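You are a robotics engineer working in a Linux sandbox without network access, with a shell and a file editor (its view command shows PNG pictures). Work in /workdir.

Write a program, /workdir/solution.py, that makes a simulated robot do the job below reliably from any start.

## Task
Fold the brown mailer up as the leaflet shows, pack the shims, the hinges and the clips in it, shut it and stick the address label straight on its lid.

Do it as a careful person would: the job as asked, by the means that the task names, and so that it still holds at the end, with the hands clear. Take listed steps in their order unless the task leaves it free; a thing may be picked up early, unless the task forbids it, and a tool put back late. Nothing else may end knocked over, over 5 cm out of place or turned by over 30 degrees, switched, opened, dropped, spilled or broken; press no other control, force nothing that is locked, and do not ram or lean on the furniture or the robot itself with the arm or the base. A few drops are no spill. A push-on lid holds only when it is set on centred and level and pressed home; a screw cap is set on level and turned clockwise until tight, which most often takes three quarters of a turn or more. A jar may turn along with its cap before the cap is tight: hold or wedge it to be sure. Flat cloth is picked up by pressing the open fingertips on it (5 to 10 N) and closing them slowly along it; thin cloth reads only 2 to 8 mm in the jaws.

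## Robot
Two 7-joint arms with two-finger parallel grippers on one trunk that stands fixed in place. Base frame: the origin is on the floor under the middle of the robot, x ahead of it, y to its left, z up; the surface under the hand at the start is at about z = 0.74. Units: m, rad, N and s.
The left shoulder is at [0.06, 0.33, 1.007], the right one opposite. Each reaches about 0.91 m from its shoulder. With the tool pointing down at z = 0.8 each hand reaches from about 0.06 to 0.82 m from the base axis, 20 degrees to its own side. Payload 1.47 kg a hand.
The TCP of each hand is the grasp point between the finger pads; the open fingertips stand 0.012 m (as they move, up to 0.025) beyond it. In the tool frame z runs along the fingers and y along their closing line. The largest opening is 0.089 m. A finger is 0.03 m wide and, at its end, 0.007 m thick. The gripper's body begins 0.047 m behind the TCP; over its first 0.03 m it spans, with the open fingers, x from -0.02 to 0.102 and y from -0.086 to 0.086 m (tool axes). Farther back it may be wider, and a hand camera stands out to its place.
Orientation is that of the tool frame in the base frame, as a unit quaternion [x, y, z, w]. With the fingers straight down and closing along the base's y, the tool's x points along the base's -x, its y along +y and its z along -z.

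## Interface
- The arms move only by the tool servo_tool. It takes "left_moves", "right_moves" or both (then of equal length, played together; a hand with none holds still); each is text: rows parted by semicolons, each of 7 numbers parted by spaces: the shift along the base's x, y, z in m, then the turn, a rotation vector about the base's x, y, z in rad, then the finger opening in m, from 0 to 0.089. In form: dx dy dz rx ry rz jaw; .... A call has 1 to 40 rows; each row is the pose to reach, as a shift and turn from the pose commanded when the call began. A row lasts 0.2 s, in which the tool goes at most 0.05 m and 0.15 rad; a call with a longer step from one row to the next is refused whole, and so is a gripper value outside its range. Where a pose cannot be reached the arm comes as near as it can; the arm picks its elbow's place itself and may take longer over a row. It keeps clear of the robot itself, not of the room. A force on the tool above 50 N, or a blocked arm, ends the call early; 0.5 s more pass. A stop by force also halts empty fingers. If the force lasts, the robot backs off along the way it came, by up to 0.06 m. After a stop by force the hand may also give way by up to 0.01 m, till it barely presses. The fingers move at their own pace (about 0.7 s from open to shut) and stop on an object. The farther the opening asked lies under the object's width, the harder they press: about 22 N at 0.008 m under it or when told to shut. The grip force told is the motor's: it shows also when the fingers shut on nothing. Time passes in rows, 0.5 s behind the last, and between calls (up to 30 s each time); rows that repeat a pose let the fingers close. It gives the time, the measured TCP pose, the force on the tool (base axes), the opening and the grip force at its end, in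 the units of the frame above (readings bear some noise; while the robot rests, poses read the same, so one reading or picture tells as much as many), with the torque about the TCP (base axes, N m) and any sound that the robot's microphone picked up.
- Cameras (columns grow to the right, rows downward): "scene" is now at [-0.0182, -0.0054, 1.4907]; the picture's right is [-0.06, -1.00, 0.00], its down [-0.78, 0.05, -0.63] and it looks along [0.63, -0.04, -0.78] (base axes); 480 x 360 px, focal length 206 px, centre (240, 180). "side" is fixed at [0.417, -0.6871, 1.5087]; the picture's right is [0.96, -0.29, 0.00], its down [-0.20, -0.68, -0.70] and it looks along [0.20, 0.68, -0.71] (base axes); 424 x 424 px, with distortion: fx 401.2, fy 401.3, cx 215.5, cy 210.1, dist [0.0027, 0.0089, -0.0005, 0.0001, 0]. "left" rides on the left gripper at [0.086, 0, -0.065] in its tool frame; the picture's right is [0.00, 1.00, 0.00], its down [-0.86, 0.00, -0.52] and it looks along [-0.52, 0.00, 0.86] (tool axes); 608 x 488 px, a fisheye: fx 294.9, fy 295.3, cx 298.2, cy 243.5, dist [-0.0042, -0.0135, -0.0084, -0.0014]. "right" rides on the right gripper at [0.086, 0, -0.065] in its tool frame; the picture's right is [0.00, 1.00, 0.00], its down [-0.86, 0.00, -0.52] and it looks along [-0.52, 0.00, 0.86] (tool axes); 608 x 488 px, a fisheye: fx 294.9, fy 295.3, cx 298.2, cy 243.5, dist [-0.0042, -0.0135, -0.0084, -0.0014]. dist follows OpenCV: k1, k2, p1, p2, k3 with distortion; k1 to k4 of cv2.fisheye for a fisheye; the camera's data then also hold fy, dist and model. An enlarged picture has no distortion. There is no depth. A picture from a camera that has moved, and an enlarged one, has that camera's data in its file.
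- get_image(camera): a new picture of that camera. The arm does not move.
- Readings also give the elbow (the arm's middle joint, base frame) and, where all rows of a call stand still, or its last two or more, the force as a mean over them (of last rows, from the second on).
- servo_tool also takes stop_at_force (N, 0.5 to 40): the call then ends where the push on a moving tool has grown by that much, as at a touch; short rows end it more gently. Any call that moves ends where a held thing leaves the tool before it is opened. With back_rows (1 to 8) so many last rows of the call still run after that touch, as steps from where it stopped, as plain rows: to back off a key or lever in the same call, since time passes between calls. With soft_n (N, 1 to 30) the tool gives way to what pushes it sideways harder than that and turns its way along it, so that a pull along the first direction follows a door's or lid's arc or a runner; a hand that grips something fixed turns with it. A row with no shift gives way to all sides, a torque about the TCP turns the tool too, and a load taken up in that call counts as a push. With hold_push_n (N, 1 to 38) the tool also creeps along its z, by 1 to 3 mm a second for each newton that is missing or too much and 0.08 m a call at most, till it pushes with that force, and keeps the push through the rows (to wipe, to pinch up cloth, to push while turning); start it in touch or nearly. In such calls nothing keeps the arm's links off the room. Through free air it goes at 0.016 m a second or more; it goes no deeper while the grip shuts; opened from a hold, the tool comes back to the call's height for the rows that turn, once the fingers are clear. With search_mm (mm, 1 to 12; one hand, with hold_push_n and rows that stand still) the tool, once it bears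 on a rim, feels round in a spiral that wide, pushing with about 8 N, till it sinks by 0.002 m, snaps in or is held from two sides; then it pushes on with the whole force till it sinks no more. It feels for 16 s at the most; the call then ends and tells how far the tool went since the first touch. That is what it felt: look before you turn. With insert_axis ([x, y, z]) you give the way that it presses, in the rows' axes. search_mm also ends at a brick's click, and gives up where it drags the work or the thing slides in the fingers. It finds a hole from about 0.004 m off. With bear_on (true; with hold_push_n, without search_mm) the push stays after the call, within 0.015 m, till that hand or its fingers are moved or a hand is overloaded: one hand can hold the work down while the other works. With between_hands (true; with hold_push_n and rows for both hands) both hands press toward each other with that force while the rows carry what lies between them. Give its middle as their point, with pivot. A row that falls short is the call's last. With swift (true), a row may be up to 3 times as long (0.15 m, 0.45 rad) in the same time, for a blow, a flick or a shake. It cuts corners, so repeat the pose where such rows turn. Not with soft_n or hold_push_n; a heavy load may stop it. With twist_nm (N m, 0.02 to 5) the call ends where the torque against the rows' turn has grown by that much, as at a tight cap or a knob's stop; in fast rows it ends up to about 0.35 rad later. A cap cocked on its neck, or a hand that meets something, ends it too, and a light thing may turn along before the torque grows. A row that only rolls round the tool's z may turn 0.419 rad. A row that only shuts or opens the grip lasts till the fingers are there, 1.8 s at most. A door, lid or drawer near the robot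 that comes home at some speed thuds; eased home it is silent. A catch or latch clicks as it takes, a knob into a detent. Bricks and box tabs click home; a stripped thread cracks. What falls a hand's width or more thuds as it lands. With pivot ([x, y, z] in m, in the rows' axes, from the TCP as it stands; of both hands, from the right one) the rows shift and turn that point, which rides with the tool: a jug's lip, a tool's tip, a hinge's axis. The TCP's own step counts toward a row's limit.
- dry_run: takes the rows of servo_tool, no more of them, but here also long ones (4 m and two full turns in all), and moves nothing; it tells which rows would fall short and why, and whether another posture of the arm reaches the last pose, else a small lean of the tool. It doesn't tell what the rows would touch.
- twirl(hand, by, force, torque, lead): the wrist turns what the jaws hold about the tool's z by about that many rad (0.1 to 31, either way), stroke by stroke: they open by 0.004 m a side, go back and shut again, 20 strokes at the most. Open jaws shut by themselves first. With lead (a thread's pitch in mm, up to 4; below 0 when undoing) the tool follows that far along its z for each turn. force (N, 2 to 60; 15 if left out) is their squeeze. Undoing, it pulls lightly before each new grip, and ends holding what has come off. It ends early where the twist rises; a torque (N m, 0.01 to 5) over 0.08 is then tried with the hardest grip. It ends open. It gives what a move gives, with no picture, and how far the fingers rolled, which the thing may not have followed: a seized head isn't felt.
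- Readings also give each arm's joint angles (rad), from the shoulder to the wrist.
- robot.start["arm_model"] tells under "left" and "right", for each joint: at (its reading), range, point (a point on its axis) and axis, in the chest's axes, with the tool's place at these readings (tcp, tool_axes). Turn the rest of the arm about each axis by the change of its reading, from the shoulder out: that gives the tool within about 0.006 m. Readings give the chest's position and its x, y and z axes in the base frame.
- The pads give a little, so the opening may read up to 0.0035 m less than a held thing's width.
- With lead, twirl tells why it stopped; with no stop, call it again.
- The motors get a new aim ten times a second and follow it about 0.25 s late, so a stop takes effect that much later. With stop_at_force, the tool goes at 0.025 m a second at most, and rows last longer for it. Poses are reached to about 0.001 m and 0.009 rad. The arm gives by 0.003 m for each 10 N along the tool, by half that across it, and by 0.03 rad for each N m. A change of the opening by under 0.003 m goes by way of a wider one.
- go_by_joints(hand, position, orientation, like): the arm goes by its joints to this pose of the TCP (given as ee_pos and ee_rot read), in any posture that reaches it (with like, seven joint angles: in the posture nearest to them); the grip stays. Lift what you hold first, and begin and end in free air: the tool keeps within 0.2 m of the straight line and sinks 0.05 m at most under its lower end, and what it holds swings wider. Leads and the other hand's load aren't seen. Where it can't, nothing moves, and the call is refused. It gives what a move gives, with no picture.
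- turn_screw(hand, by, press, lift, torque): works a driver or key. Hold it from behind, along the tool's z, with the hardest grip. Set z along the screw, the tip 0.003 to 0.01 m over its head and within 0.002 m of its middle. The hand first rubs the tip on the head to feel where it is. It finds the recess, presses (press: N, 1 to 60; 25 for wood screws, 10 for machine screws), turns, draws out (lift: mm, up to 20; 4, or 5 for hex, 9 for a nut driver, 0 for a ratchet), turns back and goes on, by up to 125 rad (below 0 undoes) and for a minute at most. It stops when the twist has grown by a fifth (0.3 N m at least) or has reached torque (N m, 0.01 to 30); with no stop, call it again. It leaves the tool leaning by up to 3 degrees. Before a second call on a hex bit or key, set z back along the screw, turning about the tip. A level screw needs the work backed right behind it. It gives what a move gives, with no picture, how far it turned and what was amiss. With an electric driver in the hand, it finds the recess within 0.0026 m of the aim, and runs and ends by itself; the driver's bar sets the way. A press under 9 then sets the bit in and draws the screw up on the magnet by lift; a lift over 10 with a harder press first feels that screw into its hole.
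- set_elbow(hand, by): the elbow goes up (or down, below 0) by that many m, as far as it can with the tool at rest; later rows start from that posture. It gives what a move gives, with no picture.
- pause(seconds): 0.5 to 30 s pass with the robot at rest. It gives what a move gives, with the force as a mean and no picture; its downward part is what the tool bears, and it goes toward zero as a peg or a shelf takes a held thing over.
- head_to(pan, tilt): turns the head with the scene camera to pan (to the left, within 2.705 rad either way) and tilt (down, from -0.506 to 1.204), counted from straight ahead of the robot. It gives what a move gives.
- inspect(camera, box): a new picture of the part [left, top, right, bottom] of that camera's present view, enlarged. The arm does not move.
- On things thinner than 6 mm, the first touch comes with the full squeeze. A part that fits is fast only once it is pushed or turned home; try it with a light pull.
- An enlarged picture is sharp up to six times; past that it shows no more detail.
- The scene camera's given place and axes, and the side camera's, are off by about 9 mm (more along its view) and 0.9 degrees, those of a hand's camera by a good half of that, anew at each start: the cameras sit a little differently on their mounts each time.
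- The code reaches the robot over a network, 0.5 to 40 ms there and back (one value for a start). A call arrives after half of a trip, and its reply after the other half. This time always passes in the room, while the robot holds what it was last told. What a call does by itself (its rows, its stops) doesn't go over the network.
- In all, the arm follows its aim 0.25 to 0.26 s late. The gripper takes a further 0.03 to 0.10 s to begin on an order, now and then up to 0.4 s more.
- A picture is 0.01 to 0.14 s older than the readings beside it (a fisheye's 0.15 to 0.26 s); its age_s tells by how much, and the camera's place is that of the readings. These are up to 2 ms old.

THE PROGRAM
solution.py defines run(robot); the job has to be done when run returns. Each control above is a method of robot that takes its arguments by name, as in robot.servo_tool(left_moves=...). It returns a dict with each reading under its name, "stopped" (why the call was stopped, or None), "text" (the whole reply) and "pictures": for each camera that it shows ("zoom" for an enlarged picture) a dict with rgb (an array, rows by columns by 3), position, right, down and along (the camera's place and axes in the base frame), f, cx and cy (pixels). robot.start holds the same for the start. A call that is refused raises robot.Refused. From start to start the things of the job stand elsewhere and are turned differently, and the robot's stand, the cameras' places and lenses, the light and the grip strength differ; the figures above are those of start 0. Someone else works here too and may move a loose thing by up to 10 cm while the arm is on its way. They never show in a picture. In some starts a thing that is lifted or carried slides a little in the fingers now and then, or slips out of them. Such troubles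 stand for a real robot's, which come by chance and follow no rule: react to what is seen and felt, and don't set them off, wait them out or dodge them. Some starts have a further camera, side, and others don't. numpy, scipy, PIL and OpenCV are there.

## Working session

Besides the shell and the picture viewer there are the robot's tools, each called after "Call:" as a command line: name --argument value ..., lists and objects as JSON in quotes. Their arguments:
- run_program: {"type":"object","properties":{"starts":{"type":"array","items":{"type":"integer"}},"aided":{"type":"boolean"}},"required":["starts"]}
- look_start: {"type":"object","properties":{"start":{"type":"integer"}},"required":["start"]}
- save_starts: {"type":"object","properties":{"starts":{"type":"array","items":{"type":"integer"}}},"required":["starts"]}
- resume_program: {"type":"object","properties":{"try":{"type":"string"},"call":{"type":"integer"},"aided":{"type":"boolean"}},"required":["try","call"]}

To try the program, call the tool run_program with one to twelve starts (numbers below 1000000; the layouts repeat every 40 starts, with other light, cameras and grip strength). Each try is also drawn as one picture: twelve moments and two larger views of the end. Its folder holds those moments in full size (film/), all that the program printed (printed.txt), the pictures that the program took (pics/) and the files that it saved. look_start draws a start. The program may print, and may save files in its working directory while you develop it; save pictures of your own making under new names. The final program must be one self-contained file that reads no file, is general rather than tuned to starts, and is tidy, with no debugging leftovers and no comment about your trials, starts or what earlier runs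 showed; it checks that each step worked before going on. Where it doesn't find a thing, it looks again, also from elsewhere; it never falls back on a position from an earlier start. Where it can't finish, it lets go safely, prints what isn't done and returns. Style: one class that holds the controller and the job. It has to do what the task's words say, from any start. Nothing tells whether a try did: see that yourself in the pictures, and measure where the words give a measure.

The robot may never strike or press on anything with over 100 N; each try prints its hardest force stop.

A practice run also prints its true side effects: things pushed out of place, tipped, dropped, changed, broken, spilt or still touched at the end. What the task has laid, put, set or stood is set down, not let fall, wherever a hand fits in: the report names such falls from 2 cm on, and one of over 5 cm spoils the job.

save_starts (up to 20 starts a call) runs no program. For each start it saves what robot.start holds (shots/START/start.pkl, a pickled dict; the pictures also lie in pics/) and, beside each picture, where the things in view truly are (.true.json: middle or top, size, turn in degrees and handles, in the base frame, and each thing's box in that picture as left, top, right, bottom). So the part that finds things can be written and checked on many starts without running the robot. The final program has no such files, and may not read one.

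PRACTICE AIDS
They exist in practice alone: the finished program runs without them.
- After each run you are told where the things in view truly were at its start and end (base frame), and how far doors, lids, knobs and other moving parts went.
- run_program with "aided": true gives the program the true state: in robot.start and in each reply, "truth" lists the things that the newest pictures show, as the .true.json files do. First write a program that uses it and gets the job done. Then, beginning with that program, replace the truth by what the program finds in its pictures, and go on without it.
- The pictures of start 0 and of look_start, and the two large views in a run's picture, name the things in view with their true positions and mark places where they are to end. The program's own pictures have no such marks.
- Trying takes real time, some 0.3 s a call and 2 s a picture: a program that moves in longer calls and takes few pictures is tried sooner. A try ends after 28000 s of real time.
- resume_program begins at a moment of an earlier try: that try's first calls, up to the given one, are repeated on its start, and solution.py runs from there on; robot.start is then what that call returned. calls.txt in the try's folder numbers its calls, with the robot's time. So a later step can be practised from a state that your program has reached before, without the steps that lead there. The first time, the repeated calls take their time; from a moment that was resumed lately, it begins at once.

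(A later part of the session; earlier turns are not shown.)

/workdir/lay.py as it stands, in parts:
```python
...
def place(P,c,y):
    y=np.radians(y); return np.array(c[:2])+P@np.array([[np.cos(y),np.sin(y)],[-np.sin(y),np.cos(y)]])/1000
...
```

View /workdir/tmp/m.png

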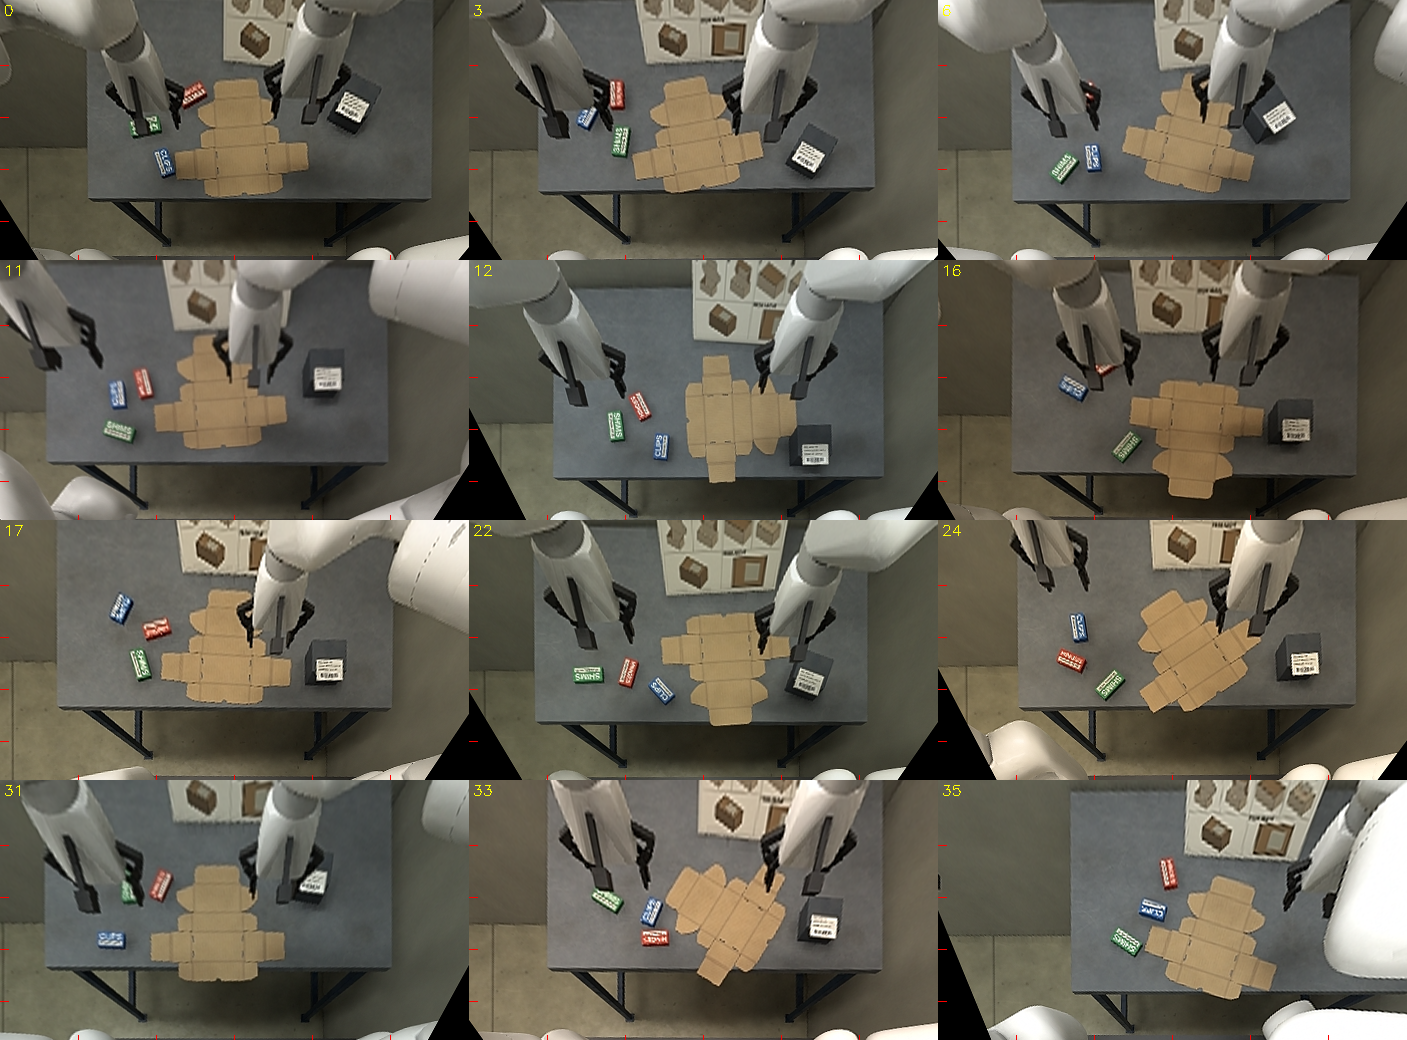

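```bash
cd /workdir
cat > ctl.py <<'E'
import re

import cv2
import numpy as np
from scipy.spatial.transform import Rotation as Rot

L, R = -1, 1
NAME = {L: 'left', R: 'right'}
TABLE = 740.0
KEYS = ('u', 'v', 'z', 'a', 'lu', 'lv', 'w', 'ox', 'oy')
D = dict


def sind(a):
    return np.sin(np.radians(a))


def cosd(a):
    return np.cos(np.radians(a))


def turned(x=0, y=0, z=0):
    """Rotation matrix of a rotation vector in degrees."""
    return Rot.from_rotvec(np.radians([x, y, z])).as_matrix()


def between(a, b):
    """Rotation vector (rad) that takes orientation a to b."""
    return Rot.from_matrix(b @ a.T).as_rotvec()


def wrap(a, low=-180, span=360):
    return (a - low) % span + low


def steps(a, b, size):
    return np.linspace(a, b, int(np.ceil(abs(b - a) / size)) + 1)


def tip_length(w):
    """How far the fingertips stand beyond the TCP at opening w."""
    return np.sqrt(55 ** 2 - (w / 2 - 9) ** 2) - 30


class Trouble(Exception):
    """A step did not work."""


class Job:
    def __init__(self, robot):
        self.robot = robot
        self.last = robot.start
        self.cmd = {h: self.pose(h) for h in NAME}
        self.jaw = {h: float(np.clip(self.width(h), 0, 89)) for h in NAME}
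        self.offset = {h: (0, 0) for h in NAME}
        self.pressing = {}
        self.frame((0, 0, -90))

    # ------------------------------------------------------------ controller

    def pose(self, h):
        return (1000 * np.array(self.last[NAME[h] + '_ee_pos']),
                Rot.from_quat(self.last[NAME[h] + '_ee_rot']).as_matrix())

    def width(self, h):
        return 1000 * self.last[NAME[h] + '_gripper_width']

    def force(self, h):
        """Force on the tool in the hand's own u, v, z."""
        f = self.last.get(NAME[h] + '_mean force', self.last[NAME[h] + '_ft_force'])
        return self.axes.T @ np.array(f) * [h, 1, 1]

    def frame(self, place):
        """Count waypoints from this (x, y, yaw) on the table."""
        self.place = np.array(place, float)
        self.origin = np.array([place[0], place[1], TABLE])
        self.axes = turned(z=place[2])

    def point(self, u, v, z):
        return self.origin + self.axes @ [u, v, z]

    def tool(self, h, p):
        u, v, z, a, lu, lv, w, ox, oy = p
        rot = self.axes @ turned(lv, -h * lu) @ turned(z=-90 - h * a) @ np.diag([-1., 1, -1])
        return self.point(h * u, v, z) - rot @ [ox, h * oy, tip_length(w)], rot

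    def waypoint(self, h, pose, w, offset):
        """The inverse of tool."""
        rot = self.axes.T @ pose[1]
        axis = np.cross([0, 0, -1], rot[:, 2])
        size = np.linalg.norm(axis)
        lean = np.degrees(axis / max(size, 1e-9) * np.arctan2(size, -rot[2, 2]))
        x = turned(*-lean) @ rot[:, 0]
        a = wrap(np.degrees(np.arctan2(h * x[0], x[1])), -205 + h * wrap(self.place[2] + 90))
        q = self.axes.T @ (pose[0] - self.origin) + rot @ [offset[0], h * offset[1], tip_length(w)]
        return np.array([h * q[0], q[1], q[2], a, -h * lean[1], lean[0], w, *offset])

    def tip(self, h):
        return self.waypoint(h, self.pose(h), self.width(h), self.offset[h])

    def legs(self, h, ways):
        now, out = self.waypoint(h, self.cmd[h], self.jaw[h], self.offset[h]), []
        for way in ways:
            a = now.copy()
            a[7:] = way.get('ox', now[7]), way.get('oy', now[8])
            a[:3] = self.waypoint(h, self.tool(h, now), now[6], a[7:])[:3]
            now = np.array([way.get(k, a[i]) + way.get('d' + k, 0) for i, k in enumerate(KEYS)], float)
            out.append((a, now))
        self.offset[h] = tuple(now[7:])
        return out

    def go(self, moves, speed=45, turn=8, rest=0, **options):
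        """Run each hand through its waypoints, at so many mm and degrees a row at most."""
        moves = {h: [m] if isinstance(m, dict) else list(m) for h, m in moves.items()}
        count = max(map(len, moves.values()))
        legs = {h: self.legs(h, m + [{}] * (count - len(m))) for h, m in moves.items()}
        rows, jaw = {h: [] for h in legs}, dict(self.jaw)
        for k in range(count):
            n = 1
            for h in legs:
                a, b = legs[h][k]
                poses = [self.tool(h, a + (b - a) * t) for t in np.linspace(0, 1, 9)]
                for p, q in zip(poses, poses[1:]):
                    n = max(n, 8 * np.linalg.norm(q[0] - p[0]) / speed,
                            8 * np.degrees(np.linalg.norm(between(p[1], q[1]))) / turn)
            n = int(np.ceil(n - 1e-3))
            for h in legs:
                a, b = legs[h][k]
                for i in range(1, n + 1):
                    p = a + (b - a) * i / n
                    if i == n or min(abs(p[6] - jaw[h]), abs(p[6] - b[6])) >= 3.2:
                        jaw[h] = p[6]
                    rows[h].append((*self.tool(h, p), jaw[h]))
        return self.play({h: r + r[-1:] * rest for h, r in rows.items()}, **options)

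    def play(self, rows, **options):
        """Send absolute rows (position, orientation, opening) to the servo."""
        while any(rows.values()):
            gap = int(max(max(np.linalg.norm(r[0][0] - self.cmd[h][0]) / 48,
                              np.linalg.norm(between(self.cmd[h][1], r[0][1])) / 0.146) for h, r in rows.items()))
            for h, r in rows.items():
                p, rot = self.cmd[h]
                turn = np.degrees(between(rot, r[0][1]))
                r[:0] = [(p + (r[0][0] - p) * t, turned(*turn * t) @ rot, r[0][2])
                         for t in np.arange(1, gap + 1) / (gap + 1)]
            n = 0
            while n < 40 and all(n < len(r) and np.linalg.norm(between(self.cmd[h][1], r[n][1])) < 2.9
                                 for h, r in rows.items()):
                n += 1
            text = {NAME[h] + '_moves': '; '.join(
                ' '.join('%.5f' % x for x in [*(p - self.cmd[h][0]) / 1000, *between(self.cmd[h][1], rot), w / 1000])
                for p, rot, w in r[:n]) for h, r in rows.items()}
            self.last = self.robot.servo_tool(**text, **options)
            why = self.last['stopped'] or ''
            short = [line for line in self.last['text'].split('\n') if 'out of reach' in line]
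            if why:
                row = re.search(r'row (\d+)', why)
                n = min(n, int(row.group(1))) if row else n
            self.heard(why, short)
            for h, r in rows.items():
                free = np.linalg.norm(self.force(h)) < 1.8 and n == len(r)
                self.cmd[h] = self.pose(h) if why or short or free else r[n - 1][:2]
                self.jaw[h] = r[n - 1][2]
            if short or why and 'held thing' not in why:
                raise Trouble('a move was cut short: ' + (why or short[0]))
            rows = {h: r[n - bool(why):] for h, r in rows.items()}

    def heard(self, why, short):
        pass

    def home(self):
        quat = Rot.from_matrix(np.diag([1., -1, -1])).as_quat().tolist()
        for h in NAME:
            self.last = self.robot.go_by_joints(hand=NAME[h], position=[0.42, -h * 0.25, 1.0], orientation=quat,
                                                like=[0.6, 0, -0.3, 2.1, 0, 1.1, 0.4])
            self.cmd[h] = self.pose(h)

E
cat > fold.py <<'E'
    # ------------------------------------------------------------ pressing and lifting card

    def deeper(self, h, u, v, depth):
        """The aim that presses straight down: a loaded arm gives way outward from its shoulder."""
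        d = self.axes.T @ (np.array([60, -330 * h, TABLE]) - self.point(h * u, v, 0))
        d = d[:2] / np.linalg.norm(d[:2]) * 0.43 * depth
        return D(u=u + h * d[0], v=v + d[1])

    def press(self, h, depth=18, **at):
        """Hold the flat card down with the fingertips."""
        z = 3 + 15 * sind(abs(at.get('lu', 0)))
        self.go({h: [D(z=max(self.tip(h)[2], 45)), D({'lu': 0, 'lv': 0, **at}, ox=0, oy=0), D(z=z + 14)]})
        self.go({h: [D(z=z + 7), D(z=z + 3), D(z=z)]
                 + [D(self.deeper(h, at['u'], at['v'], d), z=z - d) for d in (2, depth)]}, speed=5)
        self.pressing[h] = D(u=at['u'], v=at['v'], z=z)
        self.note('press', h)

    def let_go(self, h, z=60):
        self.go({h: [self.pressing.pop(h), D(dz=4), D(dz=10), D(z=z)]}, speed=20)

    def follow(self, h, path, **options):
        """Run a path whose u, v, z count from its first point, which is where the hand aims now."""
        self.go({h: [{**{k: x for k, x in b.items() if k not in 'uvz'}, **{'d' + k: b[k] - a[k] for k in 'uvz' if k in b}}
                     for a, b in zip(path, path[1:])]}, **options)

    def peel(self, h, edge, out, a, w, length, bias):
        """Lift a free edge off the table. One finger bears on the edge and raises it by friction,
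        while the hand rolls and turns the other finger in below it."""
        edge, out = np.array(edge, float), np.array(out, float)
        face = -15 * np.sign(out @ [sind(a), cosd(a)])
        across = -np.array([cosd(a), -sind(a)]) * np.sign(-face)
        half, lift = w / 2 + 3.3, 12
        start = edge - across * half + 4 * out
        self.go({h: [D(u=start[0], v=start[1], z=40, a=a + 4.5, lu=0, lv=0, w=w, ox=face, oy=-np.sign(face) * half), D(z=3)]})
        self.go({h: D(z=0.1)}, speed=1.5)
        before = self.force(h)[:2] @ out
        for i in range(8):
            step = -out * (1.3 if i else 2)
            self.go({h: D(du=step[0], dv=step[1], z=0.1)}, speed=1.5)
            if self.force(h)[:2] @ out - before > 2.2:
                break
        else:
            raise Trouble('the edge of the card was not felt')
        self.note('touch', h)
        roll = -across * np.degrees(np.arcsin((lift - 2.5) / (2 * half + 3)))
        path = [D(u=bias * out[0], v=bias * out[1], z=0)]
        for z in (0, 0, 0, 2, 4, 7, lift):
            back, lean = -out * z * z / 2 / length, roll * max(0, z - 2.5) / (lift - 2.5)
            path.append(D(u=back[0], v=back[1], z=z, lu=lean[0], lv=lean[1]))
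        self.follow(h, path + [D(path[-1], a=a - 1)], turn=5)
        self.note('yaw', h)
        return roll

    # ------------------------------------------------------------ folding

    def crease_first(self, h):
        """With the back wall held flat, swing the front edge up: both long creases take a set."""
        self.go({-h: D(u=0, v=108, z=45, a=0, lu=0, lv=0, w=50, ox=0, oy=0), h: D(u=0, v=-150, z=60, a=-175, lu=0, lv=0, w=36, ox=0, oy=0)})
        self.press(-h, u=0, v=108, a=0, w=50, depth=20)
        roll = self.peel(h, (0, -127.3), (0, -1), -180, 36, 183, 2.5)
        path = []
        for back in steps(3, 54, 4):
            both = back + np.interp(back, [3, 10, 25, 45, 66], [1, 8, 20, 32, 40])
            path.append(D(v=np.interp(back, [3, 15], [0, 1.5]) - 111 * cosd(back) - 72 * cosd(both),
                          z=111 * sind(back) + 72 * sind(both),
                          lu=np.interp(back, [3, 40], [roll[0], -25]), lv=np.interp(back, [20, 54], [0, 14])))
        self.follow(h, path)
        self.note('swung', h)
        self.go({h: [D(dv=-60, dz=-10), D(v=-170, z=110)]})
        self.let_go(-h)

    def crease_hard(self, h, u, sign, reach):
        """Press a wall that lies folded to 138 degrees further down, so that it will stand upright."""
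        at = lambda t: (sign * (55.5 + 62 * cosd(t) + 1.5 * sind(t)) + reach, 1.5 + 62 * sind(t) - 1.5 * cosd(t))
        aim = lambda t, depth: D(self.deeper(h, u, at(t)[0], depth), z=at(t)[1] - depth)
        self.go({h: [aim(142, 4), aim(148, 9), aim(156, 13)]}, speed=7)
        for depth in (16, 19, 22):
            self.note('hard', h)
            if self.tip(h)[2] < at(154.5)[1] or np.linalg.norm(self.force(h)) > 36:
                break
            self.go({h: aim(156, depth)}, speed=7)
        self.go({h: [aim(150, 4), aim(145, 0), aim(136, 0)]}, speed=10)

    def raise_back(self, h):
        arc = lambda t: D(u=55, v=55.5 + 205 * cosd(t) + 15 * sind(t), z=205 * sind(t) - 15 * cosd(t), lu=-50, ox=0)
        slide = lambda s, lean: D(u=np.interp(lean, [0, 50], [40, 65]), v=62 + s * cosd(137), z=3 + s * sind(137), lu=-lean, ox=-15)
        self.go({h: [D(u=125, v=250, z=90, a=-90, lu=-50, lv=0, w=0, ox=0, oy=0), D(z=16), D(u=55)]})
        self.note('ramp', h)
        self.go({h: [arc(t) for t in steps(12, 134, 9)] + [slide(170, 45), slide(62, 0)]})
        self.crease_hard(h, 40, 1, 6.5)
        self.go({h: [slide(170, 45)] + [arc(t) for t in steps(134, 100, 9) ] + [arc(t) for t in steps(94, 76, 4.5)] + [D(u=200)]})

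    def raise_front(self, h):
        def arc(t):
            if t < 90:
                return D(v=-55.5 - 72 * cosd(t), z=max(72 * sind(t) - 12, 3), lv=np.interp(t, [30, 70], [15, 0]))
            return D(v=-55.5 - 62 * cosd(t), z=62 * sind(t) + 2)
        self.go({h: [D(u=100, v=-150, z=100, lu=0), D(u=-25, v=-140, z=60, a=-180, lu=0, lv=15, w=0, ox=-15, oy=0), D(z=8)]
                 + [arc(t) for t in steps(20, 138, 8)]})
        self.crease_hard(h, -25, -1, 0)
        self.go({h: [arc(t) for t in (126, 116, 108, 100, 94, 88, 82, 76)] + [D(v=-110, z=100)]})

    def fold_ear(self, h, sign):
        """Sweep an ear round its crease with the leaning fingers, far past the right angle."""
        at = lambda u, m, dz=0: D(u=u, v=sign * (57 - m), z=26 + dz)
        self.go({h: [D(at(190, -48, 60), a=-180, lu=-50, lv=0, w=0, ox=0, oy=0), at(130, -48), at(132, 8), at(118, 33), at(100, 46)]})
        self.go({h: [D(at(80, 45, 4), lu=-44), D(at(66, 40, 4), lu=-40)]})
        self.note('ear', h)
        self.go({h: [at(72, 50, 4), D(at(100, 64, 8), lu=-50), at(125, 68, 12), at(190, 68, 65)]})

    def roll_side(self, h):
        roll = self.peel(h, (248.5, 0), (1, 0), -90, 52, 150, 1.5)
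        path = []
        for k in np.arange(0, 5.1, 0.25):
            outer, top = (np.interp(k, range(6), x) for x in ([4, 10, 30, 60, 88, 90], [1, 6, 20, 35, 45, 80]))
            both = outer + top
            r = 78 - np.interp(both, [40, 90, 130, 170], [0, 8, 18, 30])
            path.append(D(u=72 * cosd(outer) + r * cosd(both), lv=roll[1] * np.interp(both, [5, 40], [1, 0]),
                          z=72 * sind(outer) + r * sind(both) - np.interp(both, [5, 40, 90, 110], [0, 10, 5, 0])))
        self.follow(h, path)
        self.note('over', h)
        self.go({h: [D(u=75, z=120), D(u=130, z=135), D(u=190, z=140)]})
        self.note('rest', h)
        at = lambda u, z, w, lean: D(u=u, z=z, w=w, lu=-lean, oy=w / 2)
        self.go({h: [D(at(180, 135, 80, 15), v=0, a=-180, lv=0, ox=0), D(z=105)]})
        for way in [at(110, 112, 80, 15), at(58, 105, 75, 18), at(54, 78, 56, 18), at(56, 52, 46, 8), at(62, 36, 39, 0), at(78, 34, 22, 0), at(94, 34, 0, 0)]:
            self.go({h: way}, rest=1)
            self.note('roll w%.1f' % self.width(h), h)
E
cat > dev.py <<'E'


class Dev(Job):
    cams = {}
    def heard(s, why, short):
        snd = [l for l in s.last['text'].split('\n') if 'sound' in l or 'click' in l or 'heard' in l]
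        if snd or why or short: print('   !', snd, why[:70], [x[:220] for x in short])
    def T(s): return {t['name']: t for t in s.last.get('truth', [])}
    def ang(s):
        out = []
        for n, t in s.T().items():
            if n == 'brown mailer':
                d = s.axes.T @ (1000*np.array(t['centre']) - s.origin)
                out.append('b(%.0f,%.0f y%.0f t%s)' % (*d[:2], wrap(t['yaw'] - s.place[2]), t['tilt']))
            elif 'mailer' in n and abs(t.get('now', 0)) > 2.5:
                out.append(''.join(w[:2] if w in ('inner', 'outer', 'top', 'wing', 'lid', 'tuck') else w[0].upper() for w in n.split()[2:] if w != 'wall') + '=%.0f' % t['now'])
        return ' '.join(out)
    def note(s, t, h=None):
        x = '' if h is None else '%s %s F%s J%s' % (NAME[h][0], ' '.join('%.0f' % v if i > 2 else '%.1f' % v for i, v in enumerate(s.tip(h)[:6])), np.round(s.force(h)).astype(int).tolist(), np.round(s.last[NAME[h] + '_joint angles'][4:], 1).tolist())
        print('%s t%.0f' % (t, s.last['clock']), x, s.ang())
    def zoom(s, pt, size, cam='side'):
        if cam not in s.cams: s.cams[cam] = s.robot.start['pictures'].get(cam) or s.robot.get_image(camera=cam)['pictures'][cam]
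        d = s.cams[cam]
        q = np.array([d['right'], d['down'], d['along']]) @ (s.point(*pt) / 1000 - np.array(d['position']))
        x, y = d['f']*q[0]/q[2] + d['cx'], d['f']*q[1]/q[2] + d['cy']; w = d['f']*size/2000/q[2]
        s.last = {**s.last, 'truth': s.robot.inspect(camera=cam, box=[int(x-w), int(y-w), int(x+w), int(y+w)]).get('truth', [])}
    def true_frame(s):
        T = s.T(); m = T['brown mailer']; c = 1000*np.array(m['centre'][:2]); a = m['yaw']
        K = {'inner wall': 212.5, 'wall top': 173.8, 'outer wall': 134.4}; A = [(0, 0)]; B = [c]
        for h in NAME:
            for k, u in K.items():
                t = T.get('brown mailer %s %s' % (NAME[h], k))
                if t and t['centre'][2] < 0.7435: A.append((h*u, 0)); B.append(1000*np.array(t['centre'][:2]))
        A = np.array(A, float); B = np.array(B)
        if len(A) > 3:
            a0, b0 = A - A.mean(0), B - B.mean(0)
            a = np.degrees(np.arctan2((a0[:, 0]*b0[:, 1] - a0[:, 1]*b0[:, 0]).sum(), (a0*b0).sum()))
            c = B.mean(0) - turned(z=a)[:2, :2] @ A.mean(0)
        s.frame((*c, a))
    def true_place(s, n):
        t = s.T()[n]; return np.array([1000*t['centre'][0], 1000*t['centre'][1], t['yaw']])
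E
cat > build.sh <<'E'
#!/bin/bash
cat ctl.py $(ls see.py move.py 2>/dev/null) fold.py $(ls rest.py 2>/dev/null) dev.py $1 > solution.py
E
cat > e1.py <<'E'
def run(robot):
    s=Dev(robot); s.true_frame(); start=s.place.copy(); clips=s.true_place('clips'); shims=s.true_place('shims'); hinges=s.true_place('hinges')
    s.home()
    for p,to in ((clips,(470,470,0)),(shims,(620,470,0)),(hinges,(640,370,0))):
        s.frame((p[0],p[1],wrap(p[2],-45,180)-0)); a=90 if s.place[2]>-180 else 90
        s.frame((p[0],p[1],wrap(p[2],-90,180))); a=-90
        s.go({L:[D(u=0,v=0,z=50,a=a,w=80),D(z=4)]}); s.go({L:D(w=30)},rest=2); s.note('grip %.1f'%s.width(L),L)
        s.go({L:D(z=35)}); s.note('lift',L); s.frame(to); s.go({L:[D(u=0,v=0,a=a),D(z=4.5)]}); s.go({L:[D(w=75),{},D(z=60)]})
    s.frame(start)
    P={L:np.array([145+8,56.6+15.5,0.3,0,0,0,0,0,0]),R:np.array([145+8,-56.6-15.5,0.3,0,0,0,0,0,0])}
    way=lambda h,g,z: D(u=P[h][0]+g,v=P[h][1]+np.sign(P[h][1])*g,z=z,a=0,w=0)
    s.go({h:[way(h,6,50),way(h,6,4)] for h in NAME}); s.go({h:[way(h,6,0.3),way(h,0,0.3)] for h in NAME},speed=2.5); s.note('in',L); s.note('in',R)
    goal=np.array([495,30,-90]); rows={L:[],R:[]}
    for t in np.linspace(0,1,9)[1:]:
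        s.frame(start+(goal-start)*t)
        for h in NAME: rows[h].append((*s.tool(h,P[h]),0))
    s.play(rows); s.note('moved',L); s.note('moved',R)
    s.go({h:[way(h,3,3),way(h,3,70)] for h in NAME}); s.zoom((0,0,0),600); s.note('free'); s.true_frame()
    s.crease_first(L)
    s.press(R,u=205,v=0,a=90,w=70,lu=-10)
    s.go({L:D(u=150,v=60,z=140,a=-120,lu=-30,lv=0,ox=0,oy=0)})
    s.raise_back(L); s.zoom((0,0,50),500); s.note('back')
    s.fold_ear(L,1); s.raise_front(L); s.zoom((0,0,50),500); s.note('front'); s.fold_ear(L,-1); s.zoom((0,0,50),500); s.note('ears')
E
./build.sh e1.py; python3 -c "import ast;ast.parse(open('solution.py').read())"
```

```text
(no output)
```

Call:
run_program --starts '[0]' --aided true

```text
start 0: the program crashed; ended at 108 s after 55 calls; force stops 1, the hardest at 50 N; side effects: parcel front is still touched; parcel right inner is still touched; picture: runs/034_start0/film.png
truly, at the start (base frame, m): brown mailer middle [0.518, -0.03, 0.741], turned -86.0 degrees; shims middle [0.638, 0.327, 0.748], turned 102.0 degrees; brown mailer inside top [0.522, -0.029, 0.743], turned -86.0 degrees; hinges middle [0.754, 0.154, 0.748], turned -61.0 degrees; clips middle [0.505, 0.257, 0.748], turned -161.0 degrees; address label middle [0.646, -0.402, 0.815], turned -117.0 degrees; brown mailer left inner wall middle [0.501, 0.182, 0.741], turned to 0.0 degrees (shut 90.0, open 0.0); brown mailer left wall top middle [0.504, 0.144, 0.741], turned to 0.0 degrees (shut 90.0, open 0.0); brown mailer left outer wall middle [0.507, 0.104, 0.741], turned to -0.0 degrees (shut 90.0, open 0.0); brown mailer left front ear middle [0.419, 0.083, 0.741], turned to -0.0 degrees (shut 90.0, open 0.0); brown mailer right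 front ear middle [0.437, -0.156, 0.741], turned to -0.0 degrees (shut 90.0, open 0.0); brown mailer left back ear middle [0.598, 0.096, 0.741], turned to 0.0 degrees (shut 90.0, open 0.0); brown mailer right outer wall middle [0.528, -0.164, 0.741], turned to -0.0 degrees (shut 90.0, open 0.0); brown mailer right wall top middle [0.531, -0.203, 0.741], turned to 0.0 degrees (shut 90.0, open 0.0); brown mailer front wall middle [0.427, -0.037, 0.741], turned to 0.0 degrees (shut 90.0, open 0.0); brown mailer right inner wall middle [0.534, -0.242, 0.741], turned to 0.0 degrees (shut 90.0, open 0.0)
truly, at the end (base frame, m): brown mailer middle [0.508, 0.013, 0.741], turned -91.0 degrees; shims middle [0.619, 0.47, 0.748], turned 180.0 degrees; brown mailer inside top [0.512, 0.013, 0.743], turned -91.0 degrees; hinges middle [0.638, 0.371, 0.748], turned 0.0 degrees; clips middle [0.47, 0.47, 0.748], turned -178.0 degrees; address label middle [0.646, -0.402, 0.815], turned -117.0 degrees; brown mailer right inner wall middle [0.505, -0.199, 0.741], turned to 0.4 degrees (shut 90.0, open 0.0); brown mailer right wall top middle [0.505, -0.161, 0.742], turned to -0.4 degrees (shut 90.0, open 0.0); brown mailer front wall middle [0.481, 0.014, 0.763], turned to 143.8 degrees (shut 90.0, open 0.0); brown mailer right outer wall middle [0.506, -0.121, 0.742], turned to 0.0 degrees (shut 90.0, open 0.0); brown mailer back wall middle [0.57, 0.013, 0.777], turned to 78.3 degrees (shut 90.0, open 0.0); brown mailer right front ear middle [0.474, -0.105, 0.768], turned to -17.1 degrees (shut 90.0, open 0.0); brown mailer right back ear middle [0.574, -0.106, 0.774], turned to -13.7 degrees (shut 90.0, open 0.0); brown mailer lid middle [0.588, 0.012, 0.865], turned to 0.9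 degrees (shut 90.0, open 0.0); brown mailer left back ear middle [0.548, 0.114, 0.78], turned to 75.0 degrees (shut 90.0, open 0.0); brown mailer right lid wing middle [0.586, -0.101, 0.865], turned to 0.2 degrees (shut 90.0, open 0.0)
truly, parts that move: brown mailer left inner wall turns from 90 (shut) to 0 (open) degrees: 0 at the start, 0 to 0.9 on the way, 0.7 at the end; brown mailer left wall top turns from 90 (shut) to 0 (open) degrees: 0 at the start, 0 to 1.2 on the way, 0.7 at the end; brown mailer left outer wall turns from 90 (shut) to 0 (open) degrees: -0 at the start, -0.5 to 0.9 on the way, 0 at the end; brown mailer left front ear turns from 90 (shut) to 0 (open) degrees: -0 at the start, -0 to -0 on the way, 0 at the end; brown mailer right front ear turns from 90 (shut) to 0 (open) degrees: -0 at the start, -17.1 to 1.4 on the way, -17.1 at the end; brown mailer left back ear turns from 90 (shut) to 0 (open) degrees: 0 at the start, -30.9 to 148.1 on the way, 75 at the end; brown mailer right outer wall turns from 90 (shut) to 0 (open) degrees: -0 at the start, -0 to 4.8 on the way, 0 at the end; brown mailer right wall top turns from 90 (shut) to 0 (open) degrees: 0 at the start, -0.5 to 0 on the way, -0.4 at the end
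[-0.0, 0.5, 0.5] b(15,6 y2 t0)
free t40  b(15,4 y2 t0)
press t50 r 0.2 108.7 2.5 -0 -1 1 F[1, 1, 21] J[-0.0, 0.9, 0.6] b(-0,-0 y0 t0)
touch t56 l -21.4 -127.4 -0.6 -176 0 -0 F[-1, -5, 1] J[-0.2, 0.5, -2.1] b(-0,-0 y0 t0)
yaw t58 l -20.9 -127.1 10.3 -181 -12 -1 F[1, -9, 0] J[0.1, 0.3, -2.5] b(-0,1 y0 t3) B=3
swung t62 l -21.4 -4.5 164.1 -181 -25 14 F[0, -3, 2] J[0.6, 0.4, -3.0] b(-1,24 y0 t54) B=53 F=45
   ! [] stopped in row 5 (right hand): the held thing left the tool; the comma []
press t72 r 204.1 -0.5 4.5 90 -10 1 F[-2, -2, 26] J[0.5, 0.5, 1.4] b(-0,-0 y-1 t0) F=21 B=16
ramp t77 l 57.7 251.7 17.1 -90 -50 0 F[4, 2, 0] J[0.9, 1.1, -2.0] b(-0,1 y-1 t1) B=16
hard t84 l 40.2 12.2 37.4 -90 -1 1 F[3, 1, 32] J[-0.1, 0.7, -0.9] b(-0,1 y-1 t0) B=144 RBE=-12 LBE=-12 F=21
hard t84 l 40.1 10.5 34.6 -90 -0 1 F[3, -2, 33] J[-0.1, 0.7, -0.9] b(-0,1 y-1 t0) B=146 RBE=-19 LBE=-19 F=21
hard t85 l 39.7 10.2 32.2 -90 -1 2 F[2, 3, 32] J[-0.1, 0.7, -0.9] b(-0,1 y-1 t0) B=149 RBE=-25 LBE=-25 F=21
back t93  b(-0,1 y-1 t0) RBE=-14 LBE=-14 B=82
ear t98 l 65.2 17.7 29.5 -180 -40 -0 F[0, -1, 0] J[-0.7, 0.4, -2.5] b(1,-3 y0 t5) LBE=148 Rou=5 B=84 RBE=-14
   ! [] stopped in row 5 (right hand): the force on the tool passed its limit  []
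Traceback (most recent call last):
  File "solution.py", line 369, in run
    s.fold_ear(L,1); s.raise_front(L); s.zoom((0,0,50),500); s.note('front'); s.fold_ear(L,-1); s.zoom((0,0,50),500); s.note('ears')
                     ~~~~~~~~~~~~~^^^
  File "solution.py", line 277, in raise_front
    self.crease_hard(h, -25, -1, 0)
    ~~~~~~~~~~~~~~~~^^^^^^^^^^^^^^^
  File "solution.py", line 253, in crease_hard
    self.go({h: [aim(142, 4), aim(148, 9), aim(156, 13)]}, speed=7)
    ~~~~~~~^^^^^^^^^^^^^^^^^^^^^^^^^^^^^^^^^^^^^^^^^^^^^^^^^^^^^^^^
  File "solution.py", line 134, in go
    return self.play({h: r + r[-1:] * rest for h, r in rows.items()}, **options)
           ~~~~~~~~~^^^^^^^^^^^^^^^^^^^^^^^^^^^^^^^^^^^^^^^^^^^^^^^^^^^^^^^^^^^^
  File "solution.py", line 165, in play
    raise Trouble('a move was cut short: ' + (why or short[0]))
<run_path>.Trouble: a move was cut short: stopped in row 5 (right hand): the force on the tool passed its limit at 50 N (the readings are from after the stop); the commanded pose is now the measured one
```

```bash
cd /workdir; head -12 runs/034_start0/printed.txt | cut -c1-200; tr '\n' ';' < runs/034_start0/calls.txt | sed 's/ s servo_tool//g'
```

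```text
grip 53.1 t11 l 0.7 -0.7 5.9 -90 0 -0 F[0, 0, 0] J[0.0, 0.5, 0.5] b(-81,-277 y-104 t0)
lift t12 l 0.5 -0.9 38.7 -90 0 -0 F[-1, 0, -2] J[0.0, 0.6, 0.5] b(-81,-277 y-104 t0)
grip 54.1 t19 l -0.1 -0.5 6.6 -90 -0 0 F[0, 0, 0] J[-0.0, 0.7, -1.3] b(325,-191 y-7 t0)
lift t20 l -1.0 0.1 38.4 -90 -0 0 F[0, 0, -2] J[-0.0, 0.8, -1.3] b(325,-191 y-7 t0)
grip 49.8 t28 l -0.5 -0.3 6.3 -90 0 0 F[0, 0, 0] J[-0.0, 1.2, -0.8] b(48,-295 y-24 t0)
lift t29 l -0.0 -1.0 33.8 -90 0 -0 F[0, 0, -2] J[-0.0, 1.3, -0.8] b(48,-295 y-24 t0)
in t37 l 153.9 73.9 0.1 0 -0 0 F[2, 2, 3] J[0.1, 0.7, 0.4] b(0,1 y-0 t0)
in t37 r 153.1 -72.3 0.5 0 0 0 F[0, 0, 0] J[0.0, 0.5, 0.3] b(0,1 y-0 t0)
moved t39 l 153.8 72.7 0.3 0 -0 -0 F[-1, 0, 3] J[0.1, 0.6, 0.2] b(15,6 y2 t0)
moved t39 r 154.1 -70.7 2.7 0 -0 -0 F[3, 2, 7] J[-0.0, 0.5, 0.5] b(15,6 y2 t0)
free t40  b(15,4 y2 t0)
press t50 r 0.2 108.7 2.5 -0 -1 1 F[1, 1, 21] J[-0.0, 0.9, 0.6] b(-0,-0 y0 t0)
1 4.1 s go_by_joints;2 7.9 s go_by_joints;3 9.8;4 10.9;5 11.8;6 13.7;7 15.1;8 18.2;9 19.3;10 20.2;11 23.1;12 24.5;13 27.0;14 28.1;15 28.9;16 31.3;17 32.6;18 34.8;19 36.6;20 38.8;21 40.0;22 40.0 s inspect;23 44.8;24 46.0;25 47.3;26 49.6;27 51.0;28 52.1;29 53.0;30 53.8;31 54.5;32 55.2;33 55.9;34 58.4;35 61.6;36 63.9;37 65.2;38 66.5;39 69.9;40 72.3;41 74.8;42 77.1;43 82.1;44 83.8;45 84.5;46 85.2;47 85.9;48 88.2;49 92.9;50 92.9 s inspect;51 97.0;52 98.1;53 99.8;54 106.1;55 108.0;
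```

View /workdir/runs/034_start0/film.png

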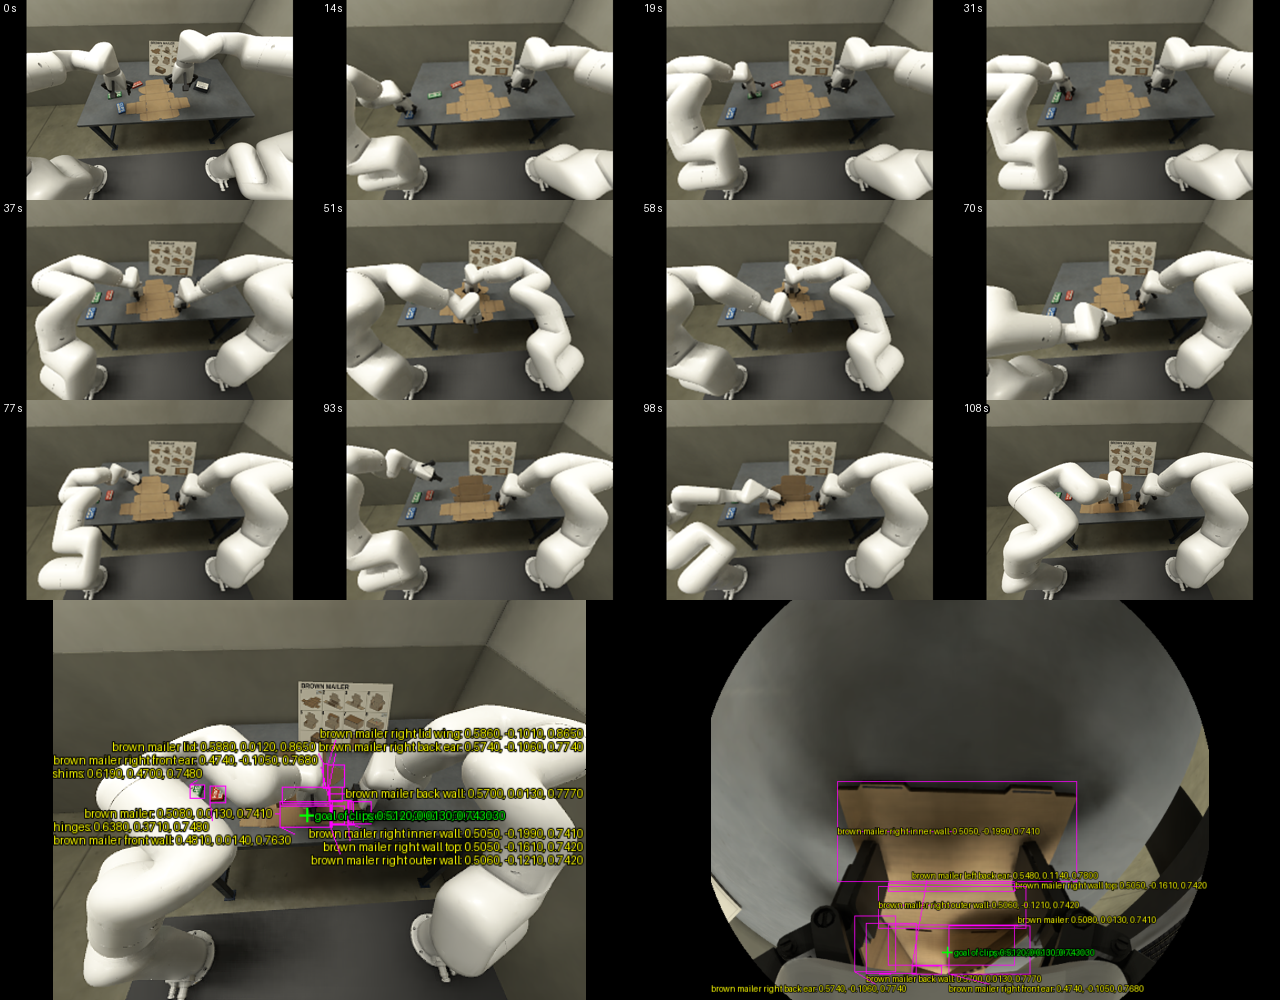

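```bash
cd /workdir; python3 - <<'E'
s=open('fold.py').read()
i=s.index("    def crease_hard"); j=s.index("    def raise_back")
s=s[:i]+'''    def crease_hard(self, h, u, sign, reach):
        """Press a wall that lies folded to 138 degrees further down, so that it will stand upright."""
        at = lambda t: (sign * (55.5 + 65 * cosd(t) + 1.5 * sind(t)) + reach, 1.5 + 65 * sind(t) - 1.5 * cosd(t))
        aim = lambda t, depth: D(self.deeper(h, u, at(t)[0], depth), z=at(t)[1] - depth)
        depth = 15
        self.go({h: [aim(142, 5), aim(148, 11), aim(156, depth)]}, speed=7)
        for _ in range(4):
            self.note('hard', h)
            missing = self.tip(h)[2] - at(155)[1]
            if missing < 1 or np.linalg.norm(self.force(h)) > 38:
                break
            depth += min(missing, 4)
            self.go({h: aim(156, depth)}, speed=7)
        self.go({h: [aim(150, 4), aim(145, 0), aim(136, 0)]}, speed=10)

'''+s[j:]
s=s.replace("slide(62, 0)]","slide(65, 0)]").replace("D(v=-55.5 - 62 * cosd(t), z=62 * sind(t) + 2)","D(v=-55.5 - 64 * cosd(t), z=64 * sind(t) + 2)").replace("u=-25, v=-140","u=-65, v=-140").replace("crease_hard(h, -25","crease_hard(h, -65")
open('fold.py','w').write(s)
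E
cat > e1.py <<'E'
def run(robot):
    s=Dev(robot); s.true_frame(); start=s.place.copy()
    P={L:np.array([145+8,56.6+15.5,-1.8,0,0,0,0,0,0]),R:np.array([145+8,-56.6-15.5,-1.8,0,0,0,0,0,0])}
    way=lambda h,g,z: D(u=P[h][0]+g,v=P[h][1]+np.sign(P[h][1])*g,z=z,a=0,w=0)
    s.go({h:[way(h,6,50),way(h,6,4)] for h in NAME}); s.go({h:[way(h,6,-1.8),way(h,0,-1.8)] for h in NAME},speed=2.5); s.note('in',L); s.note('in',R)
    goal=np.array([495,30,-90]); rows={L:[],R:[]}
    for t in np.linspace(0,1,9)[1:]:
        s.frame(start+(goal-start)*t)
        for h in NAME: rows[h].append((*s.tool(h,P[h]),0))
    s.play(rows); s.note('moved',L); s.note('moved',R)
    s.go({h:[way(h,3,1),way(h,3,70)] for h in NAME}); s.zoom((0,0,0),600); s.note('free'); s.true_frame()
    s.crease_first(L)
    s.press(R,u=203,v=0,a=90,w=76,lu=-10,depth=15)
    s.go({L:D(u=150,v=60,z=140,a=-120,lu=-30,lv=0,ox=0,oy=0)})
    s.raise_back(L); s.zoom((0,0,50),500); s.note('back')
    s.fold_ear(L,1); s.raise_front(L); s.zoom((0,0,50),500); s.note('front'); s.fold_ear(L,-1); s.zoom((0,0,50),500); s.note('ears')
    s.let_go(R,100); s.zoom((0,0,50),500); s.true_frame()
    s.press(L,u=203,v=0,a=90,w=76,lu=-10,depth=15)
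    s.go({R:D(u=200,v=-40,z=110,a=-90,lu=-20)})
    s.fold_ear(R,-1); s.fold_ear(R,1); s.zoom((0,0,50),500); s.note('ears')
E
./build.sh e1.py
```

```text
(no output)
```

Call:
resume_program --try "034_start0" --call 17 --aided true

```text
start 0: the program crashed; ended at 76 s after 25 calls; force stops 1, the hardest at 50 N; side effects: parcel right inner is still touched; picture: runs/035_start0/film.png
truly, at the start (base frame, m): brown mailer middle [0.518, -0.03, 0.741], turned -86.0 degrees; shims middle [0.638, 0.327, 0.748], turned 102.0 degrees; brown mailer inside top [0.522, -0.029, 0.743], turned -86.0 degrees; hinges middle [0.754, 0.154, 0.748], turned -61.0 degrees; clips middle [0.505, 0.257, 0.748], turned -161.0 degrees; address label middle [0.646, -0.402, 0.815], turned -117.0 degrees; brown mailer left inner wall middle [0.501, 0.182, 0.741], turned to 0.0 degrees (shut 90.0, open 0.0); brown mailer left wall top middle [0.504, 0.144, 0.741], turned to 0.0 degrees (shut 90.0, open 0.0); brown mailer left outer wall middle [0.507, 0.104, 0.741], turned to -0.0 degrees (shut 90.0, open 0.0); brown mailer left front ear middle [0.419, 0.083, 0.741], turned to -0.0 degrees (shut 90.0, open 0.0); brown mailer right front ear middle [0.437, -0.156, 0.741], turned to -0.0 degrees (shut 90.0, open 0.0); brown mailer left back ear middle [0.598, 0.096, 0.741], turned to 0.0 degrees (shut 90.0, open 0.0); brown mailer right outer wall middle [0.528, -0.164, 0.741], turned to -0.0 degrees (shut 90.0, open 0.0); brown mailer right wall top middle [0.531, -0.203, 0.741], turned to 0.0 degrees (shut 90.0, open 0.0); brown mailer front wall middle [0.427, -0.037, 0.741], turned to 0.0 degrees (shut 90.0, open 0.0); brown mailer right inner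 wall middle [0.534, -0.242, 0.741], turned to 0.0 degrees (shut 90.0, open 0.0)
truly, at the end (base frame, m): brown mailer middle [0.496, 0.027, 0.742], turned -91.0 degrees; shims middle [0.619, 0.471, 0.748], turned 180.0 degrees; brown mailer inside top [0.5, 0.027, 0.743], turned -91.0 degrees; hinges middle [0.638, 0.371, 0.748], turned 0.0 degrees; clips middle [0.47, 0.47, 0.748], turned -178.0 degrees; address label middle [0.646, -0.402, 0.815], turned -117.0 degrees; brown mailer right inner wall middle [0.494, -0.185, 0.741], turned to 0.3 degrees (shut 90.0, open 0.0); brown mailer right wall top middle [0.495, -0.146, 0.742], turned to -0.3 degrees (shut 90.0, open 0.0); brown mailer right outer wall middle [0.495, -0.107, 0.742], turned to 0.0 degrees (shut 90.0, open 0.0); brown mailer left lid wing middle [0.674, 0.139, 0.775], turned to -1.5 degrees (shut 90.0, open 0.0); brown mailer tuck flap middle [0.756, 0.025, 0.798], turned to 0.0 degrees (shut 90.0, open 0.0); brown mailer lid middle [0.673, 0.026, 0.776], turned to -0.7 degrees (shut 90.0, open 0.0); brown mailer right front ear middle [0.407, -0.091, 0.753], turned to 0.0 degrees (shut 90.0, open 0.0); brown mailer right back ear middle [0.584, -0.093, 0.751], turned to 0.1 degrees (shut 90.0, open 0.0); brown mailer left back ear middle [0.586, 0.146, 0.751], turned to 0.1 degrees (shut 90.0, open 0.0); brown mailer back wall middle [0.587, 0.027, 0.751], turned to 16.0 degrees (shut 90.0, open 0.0)
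truly, parts that move: brown mailer left inner wall turns from 90 (shut) to 0 (open) degrees: 0 at the start, 0 to 0 on the way, -0 at the end; brown mailer left wall top turns from 90 (shut) to 0 (open) degrees: 0 at the start, 0 to 0 on the way, 0 at the end; brown mailer left outer wall turns from 90 (shut) to 0 (open) degrees: -0 at the start, -0 to 2.1 on the way, 0.4 at the end; brown mailer left front ear turns from 90 (shut) to 0 (open) degrees: -0 at the start, -0 to -0 on the way, 0 at the end; brown mailer right front ear turns from 90 (shut) to 0 (open) degrees: -0 at the start, -0 to -0 on the way, 0 at the end; brown mailer left back ear turns from 90 (shut) to 0 (open) degrees: 0 at the start, 0 to 0.1 on the way, 0.1 at the end; brown mailer right outer wall turns from 90 (shut) to 0 (open) degrees: -0 at the start, -0 to 2.2 on the way, 0 at the end; brown mailer right wall top turns from 90 (shut) to 0 (open) degrees: 0 at the start, -0.3 to 0 on the way, -0.3 at the end
in t37 l 153.8 73.7 0.2 0 -0 0 F[1, 2, 3] J[0.1, 0.7, 0.4] b(-0,0 y0 t0)
in t37 r 154.1 -71.5 0.1 0 0 -0 F[2, -2, 2] J[0.0, 0.5, 0.2] b(-0,0 y0 t0)
moved t39 l 152.4 72.3 -0.1 0 0 0 F[-4, 1, 4] J[0.1, 0.6, 0.2] b(1,-0 y0 t0)
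moved t39 r 154.0 -72.2 0.0 0 0 -0 F[1, 1, 3] J[-0.0, 0.5, 0.5] b(1,-0 y0 t0)
free t40  b(1,-0 y0 t0)
press t50 r 0.4 108.5 2.6 0 -0 1 F[0, 1, 23] J[-0.0, 0.9, 0.6] b(-0,-0 y0 t0)
touch t55 l -20.4 -127.4 -0.6 -176 0 -0 F[0, -4, 0] J[-0.2, 0.5, -2.1] b(-0,-0 y0 t0)
yaw t58 l -21.0 -127.6 10.4 -181 -12 -1 F[0, -9, 0] J[0.2, 0.3, -2.6] b(-0,1 y0 t3) B=3
swung t61 l -21.3 -5.2 164.9 -181 -25 14 F[1, -2, 2] J[0.6, 0.4, -3.1] b(-0,26 y0 t56) B=56 F=39
   ! [] stopped in row 5 (right hand): the held thing left the tool; the comma []
press t71 r 202.9 -0.4 4.6 90 -10 1 F[-2, -3, 24] J[0.5, 0.5, 1.5] b(1,-0 y0 t0) F=19 B=17
   ! [] stopped in row 9 (right hand): the force on the tool passed its limit  []
Traceback (most recent call last):
  File "solution.py", line 364, in run
    s.raise_back(L); s.zoom((0,0,50),500); s.note('back')
    ~~~~~~~~~~~~^^^
  File "solution.py", line 267, in raise_back
    self.go({h: [D(u=125, v=250, z=90, a=-90, lu=-50, lv=0, w=0, ox=0, oy=0), D(z=16), D(u=55)]})
    ~~~~~~~^^^^^^^^^^^^^^^^^^^^^^^^^^^^^^^^^^^^^^^^^^^^^^^^^^^^^^^^^^^^^^^^^^^^^^^^^^^^^^^^^^^^^^
  File "solution.py", line 134, in go
    return self.play({h: r + r[-1:] * rest for h, r in rows.items()}, **options)
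           ~~~~~~~~~^^^^^^^^^^^^^^^^^^^^^^^^^^^^^^^^^^^^^^^^^^^^^^^^^^^^^^^^^^^^
  File "solution.py", line 165, in play
    raise Trouble('a move was cut short: ' + (why or short[0]))
<run_path>.Trouble: a move was cut short: stopped in row 9 (right hand): the force on the tool passed its limit at 50 N (the readings are from after the stop); the commanded pose is now the measured one
```

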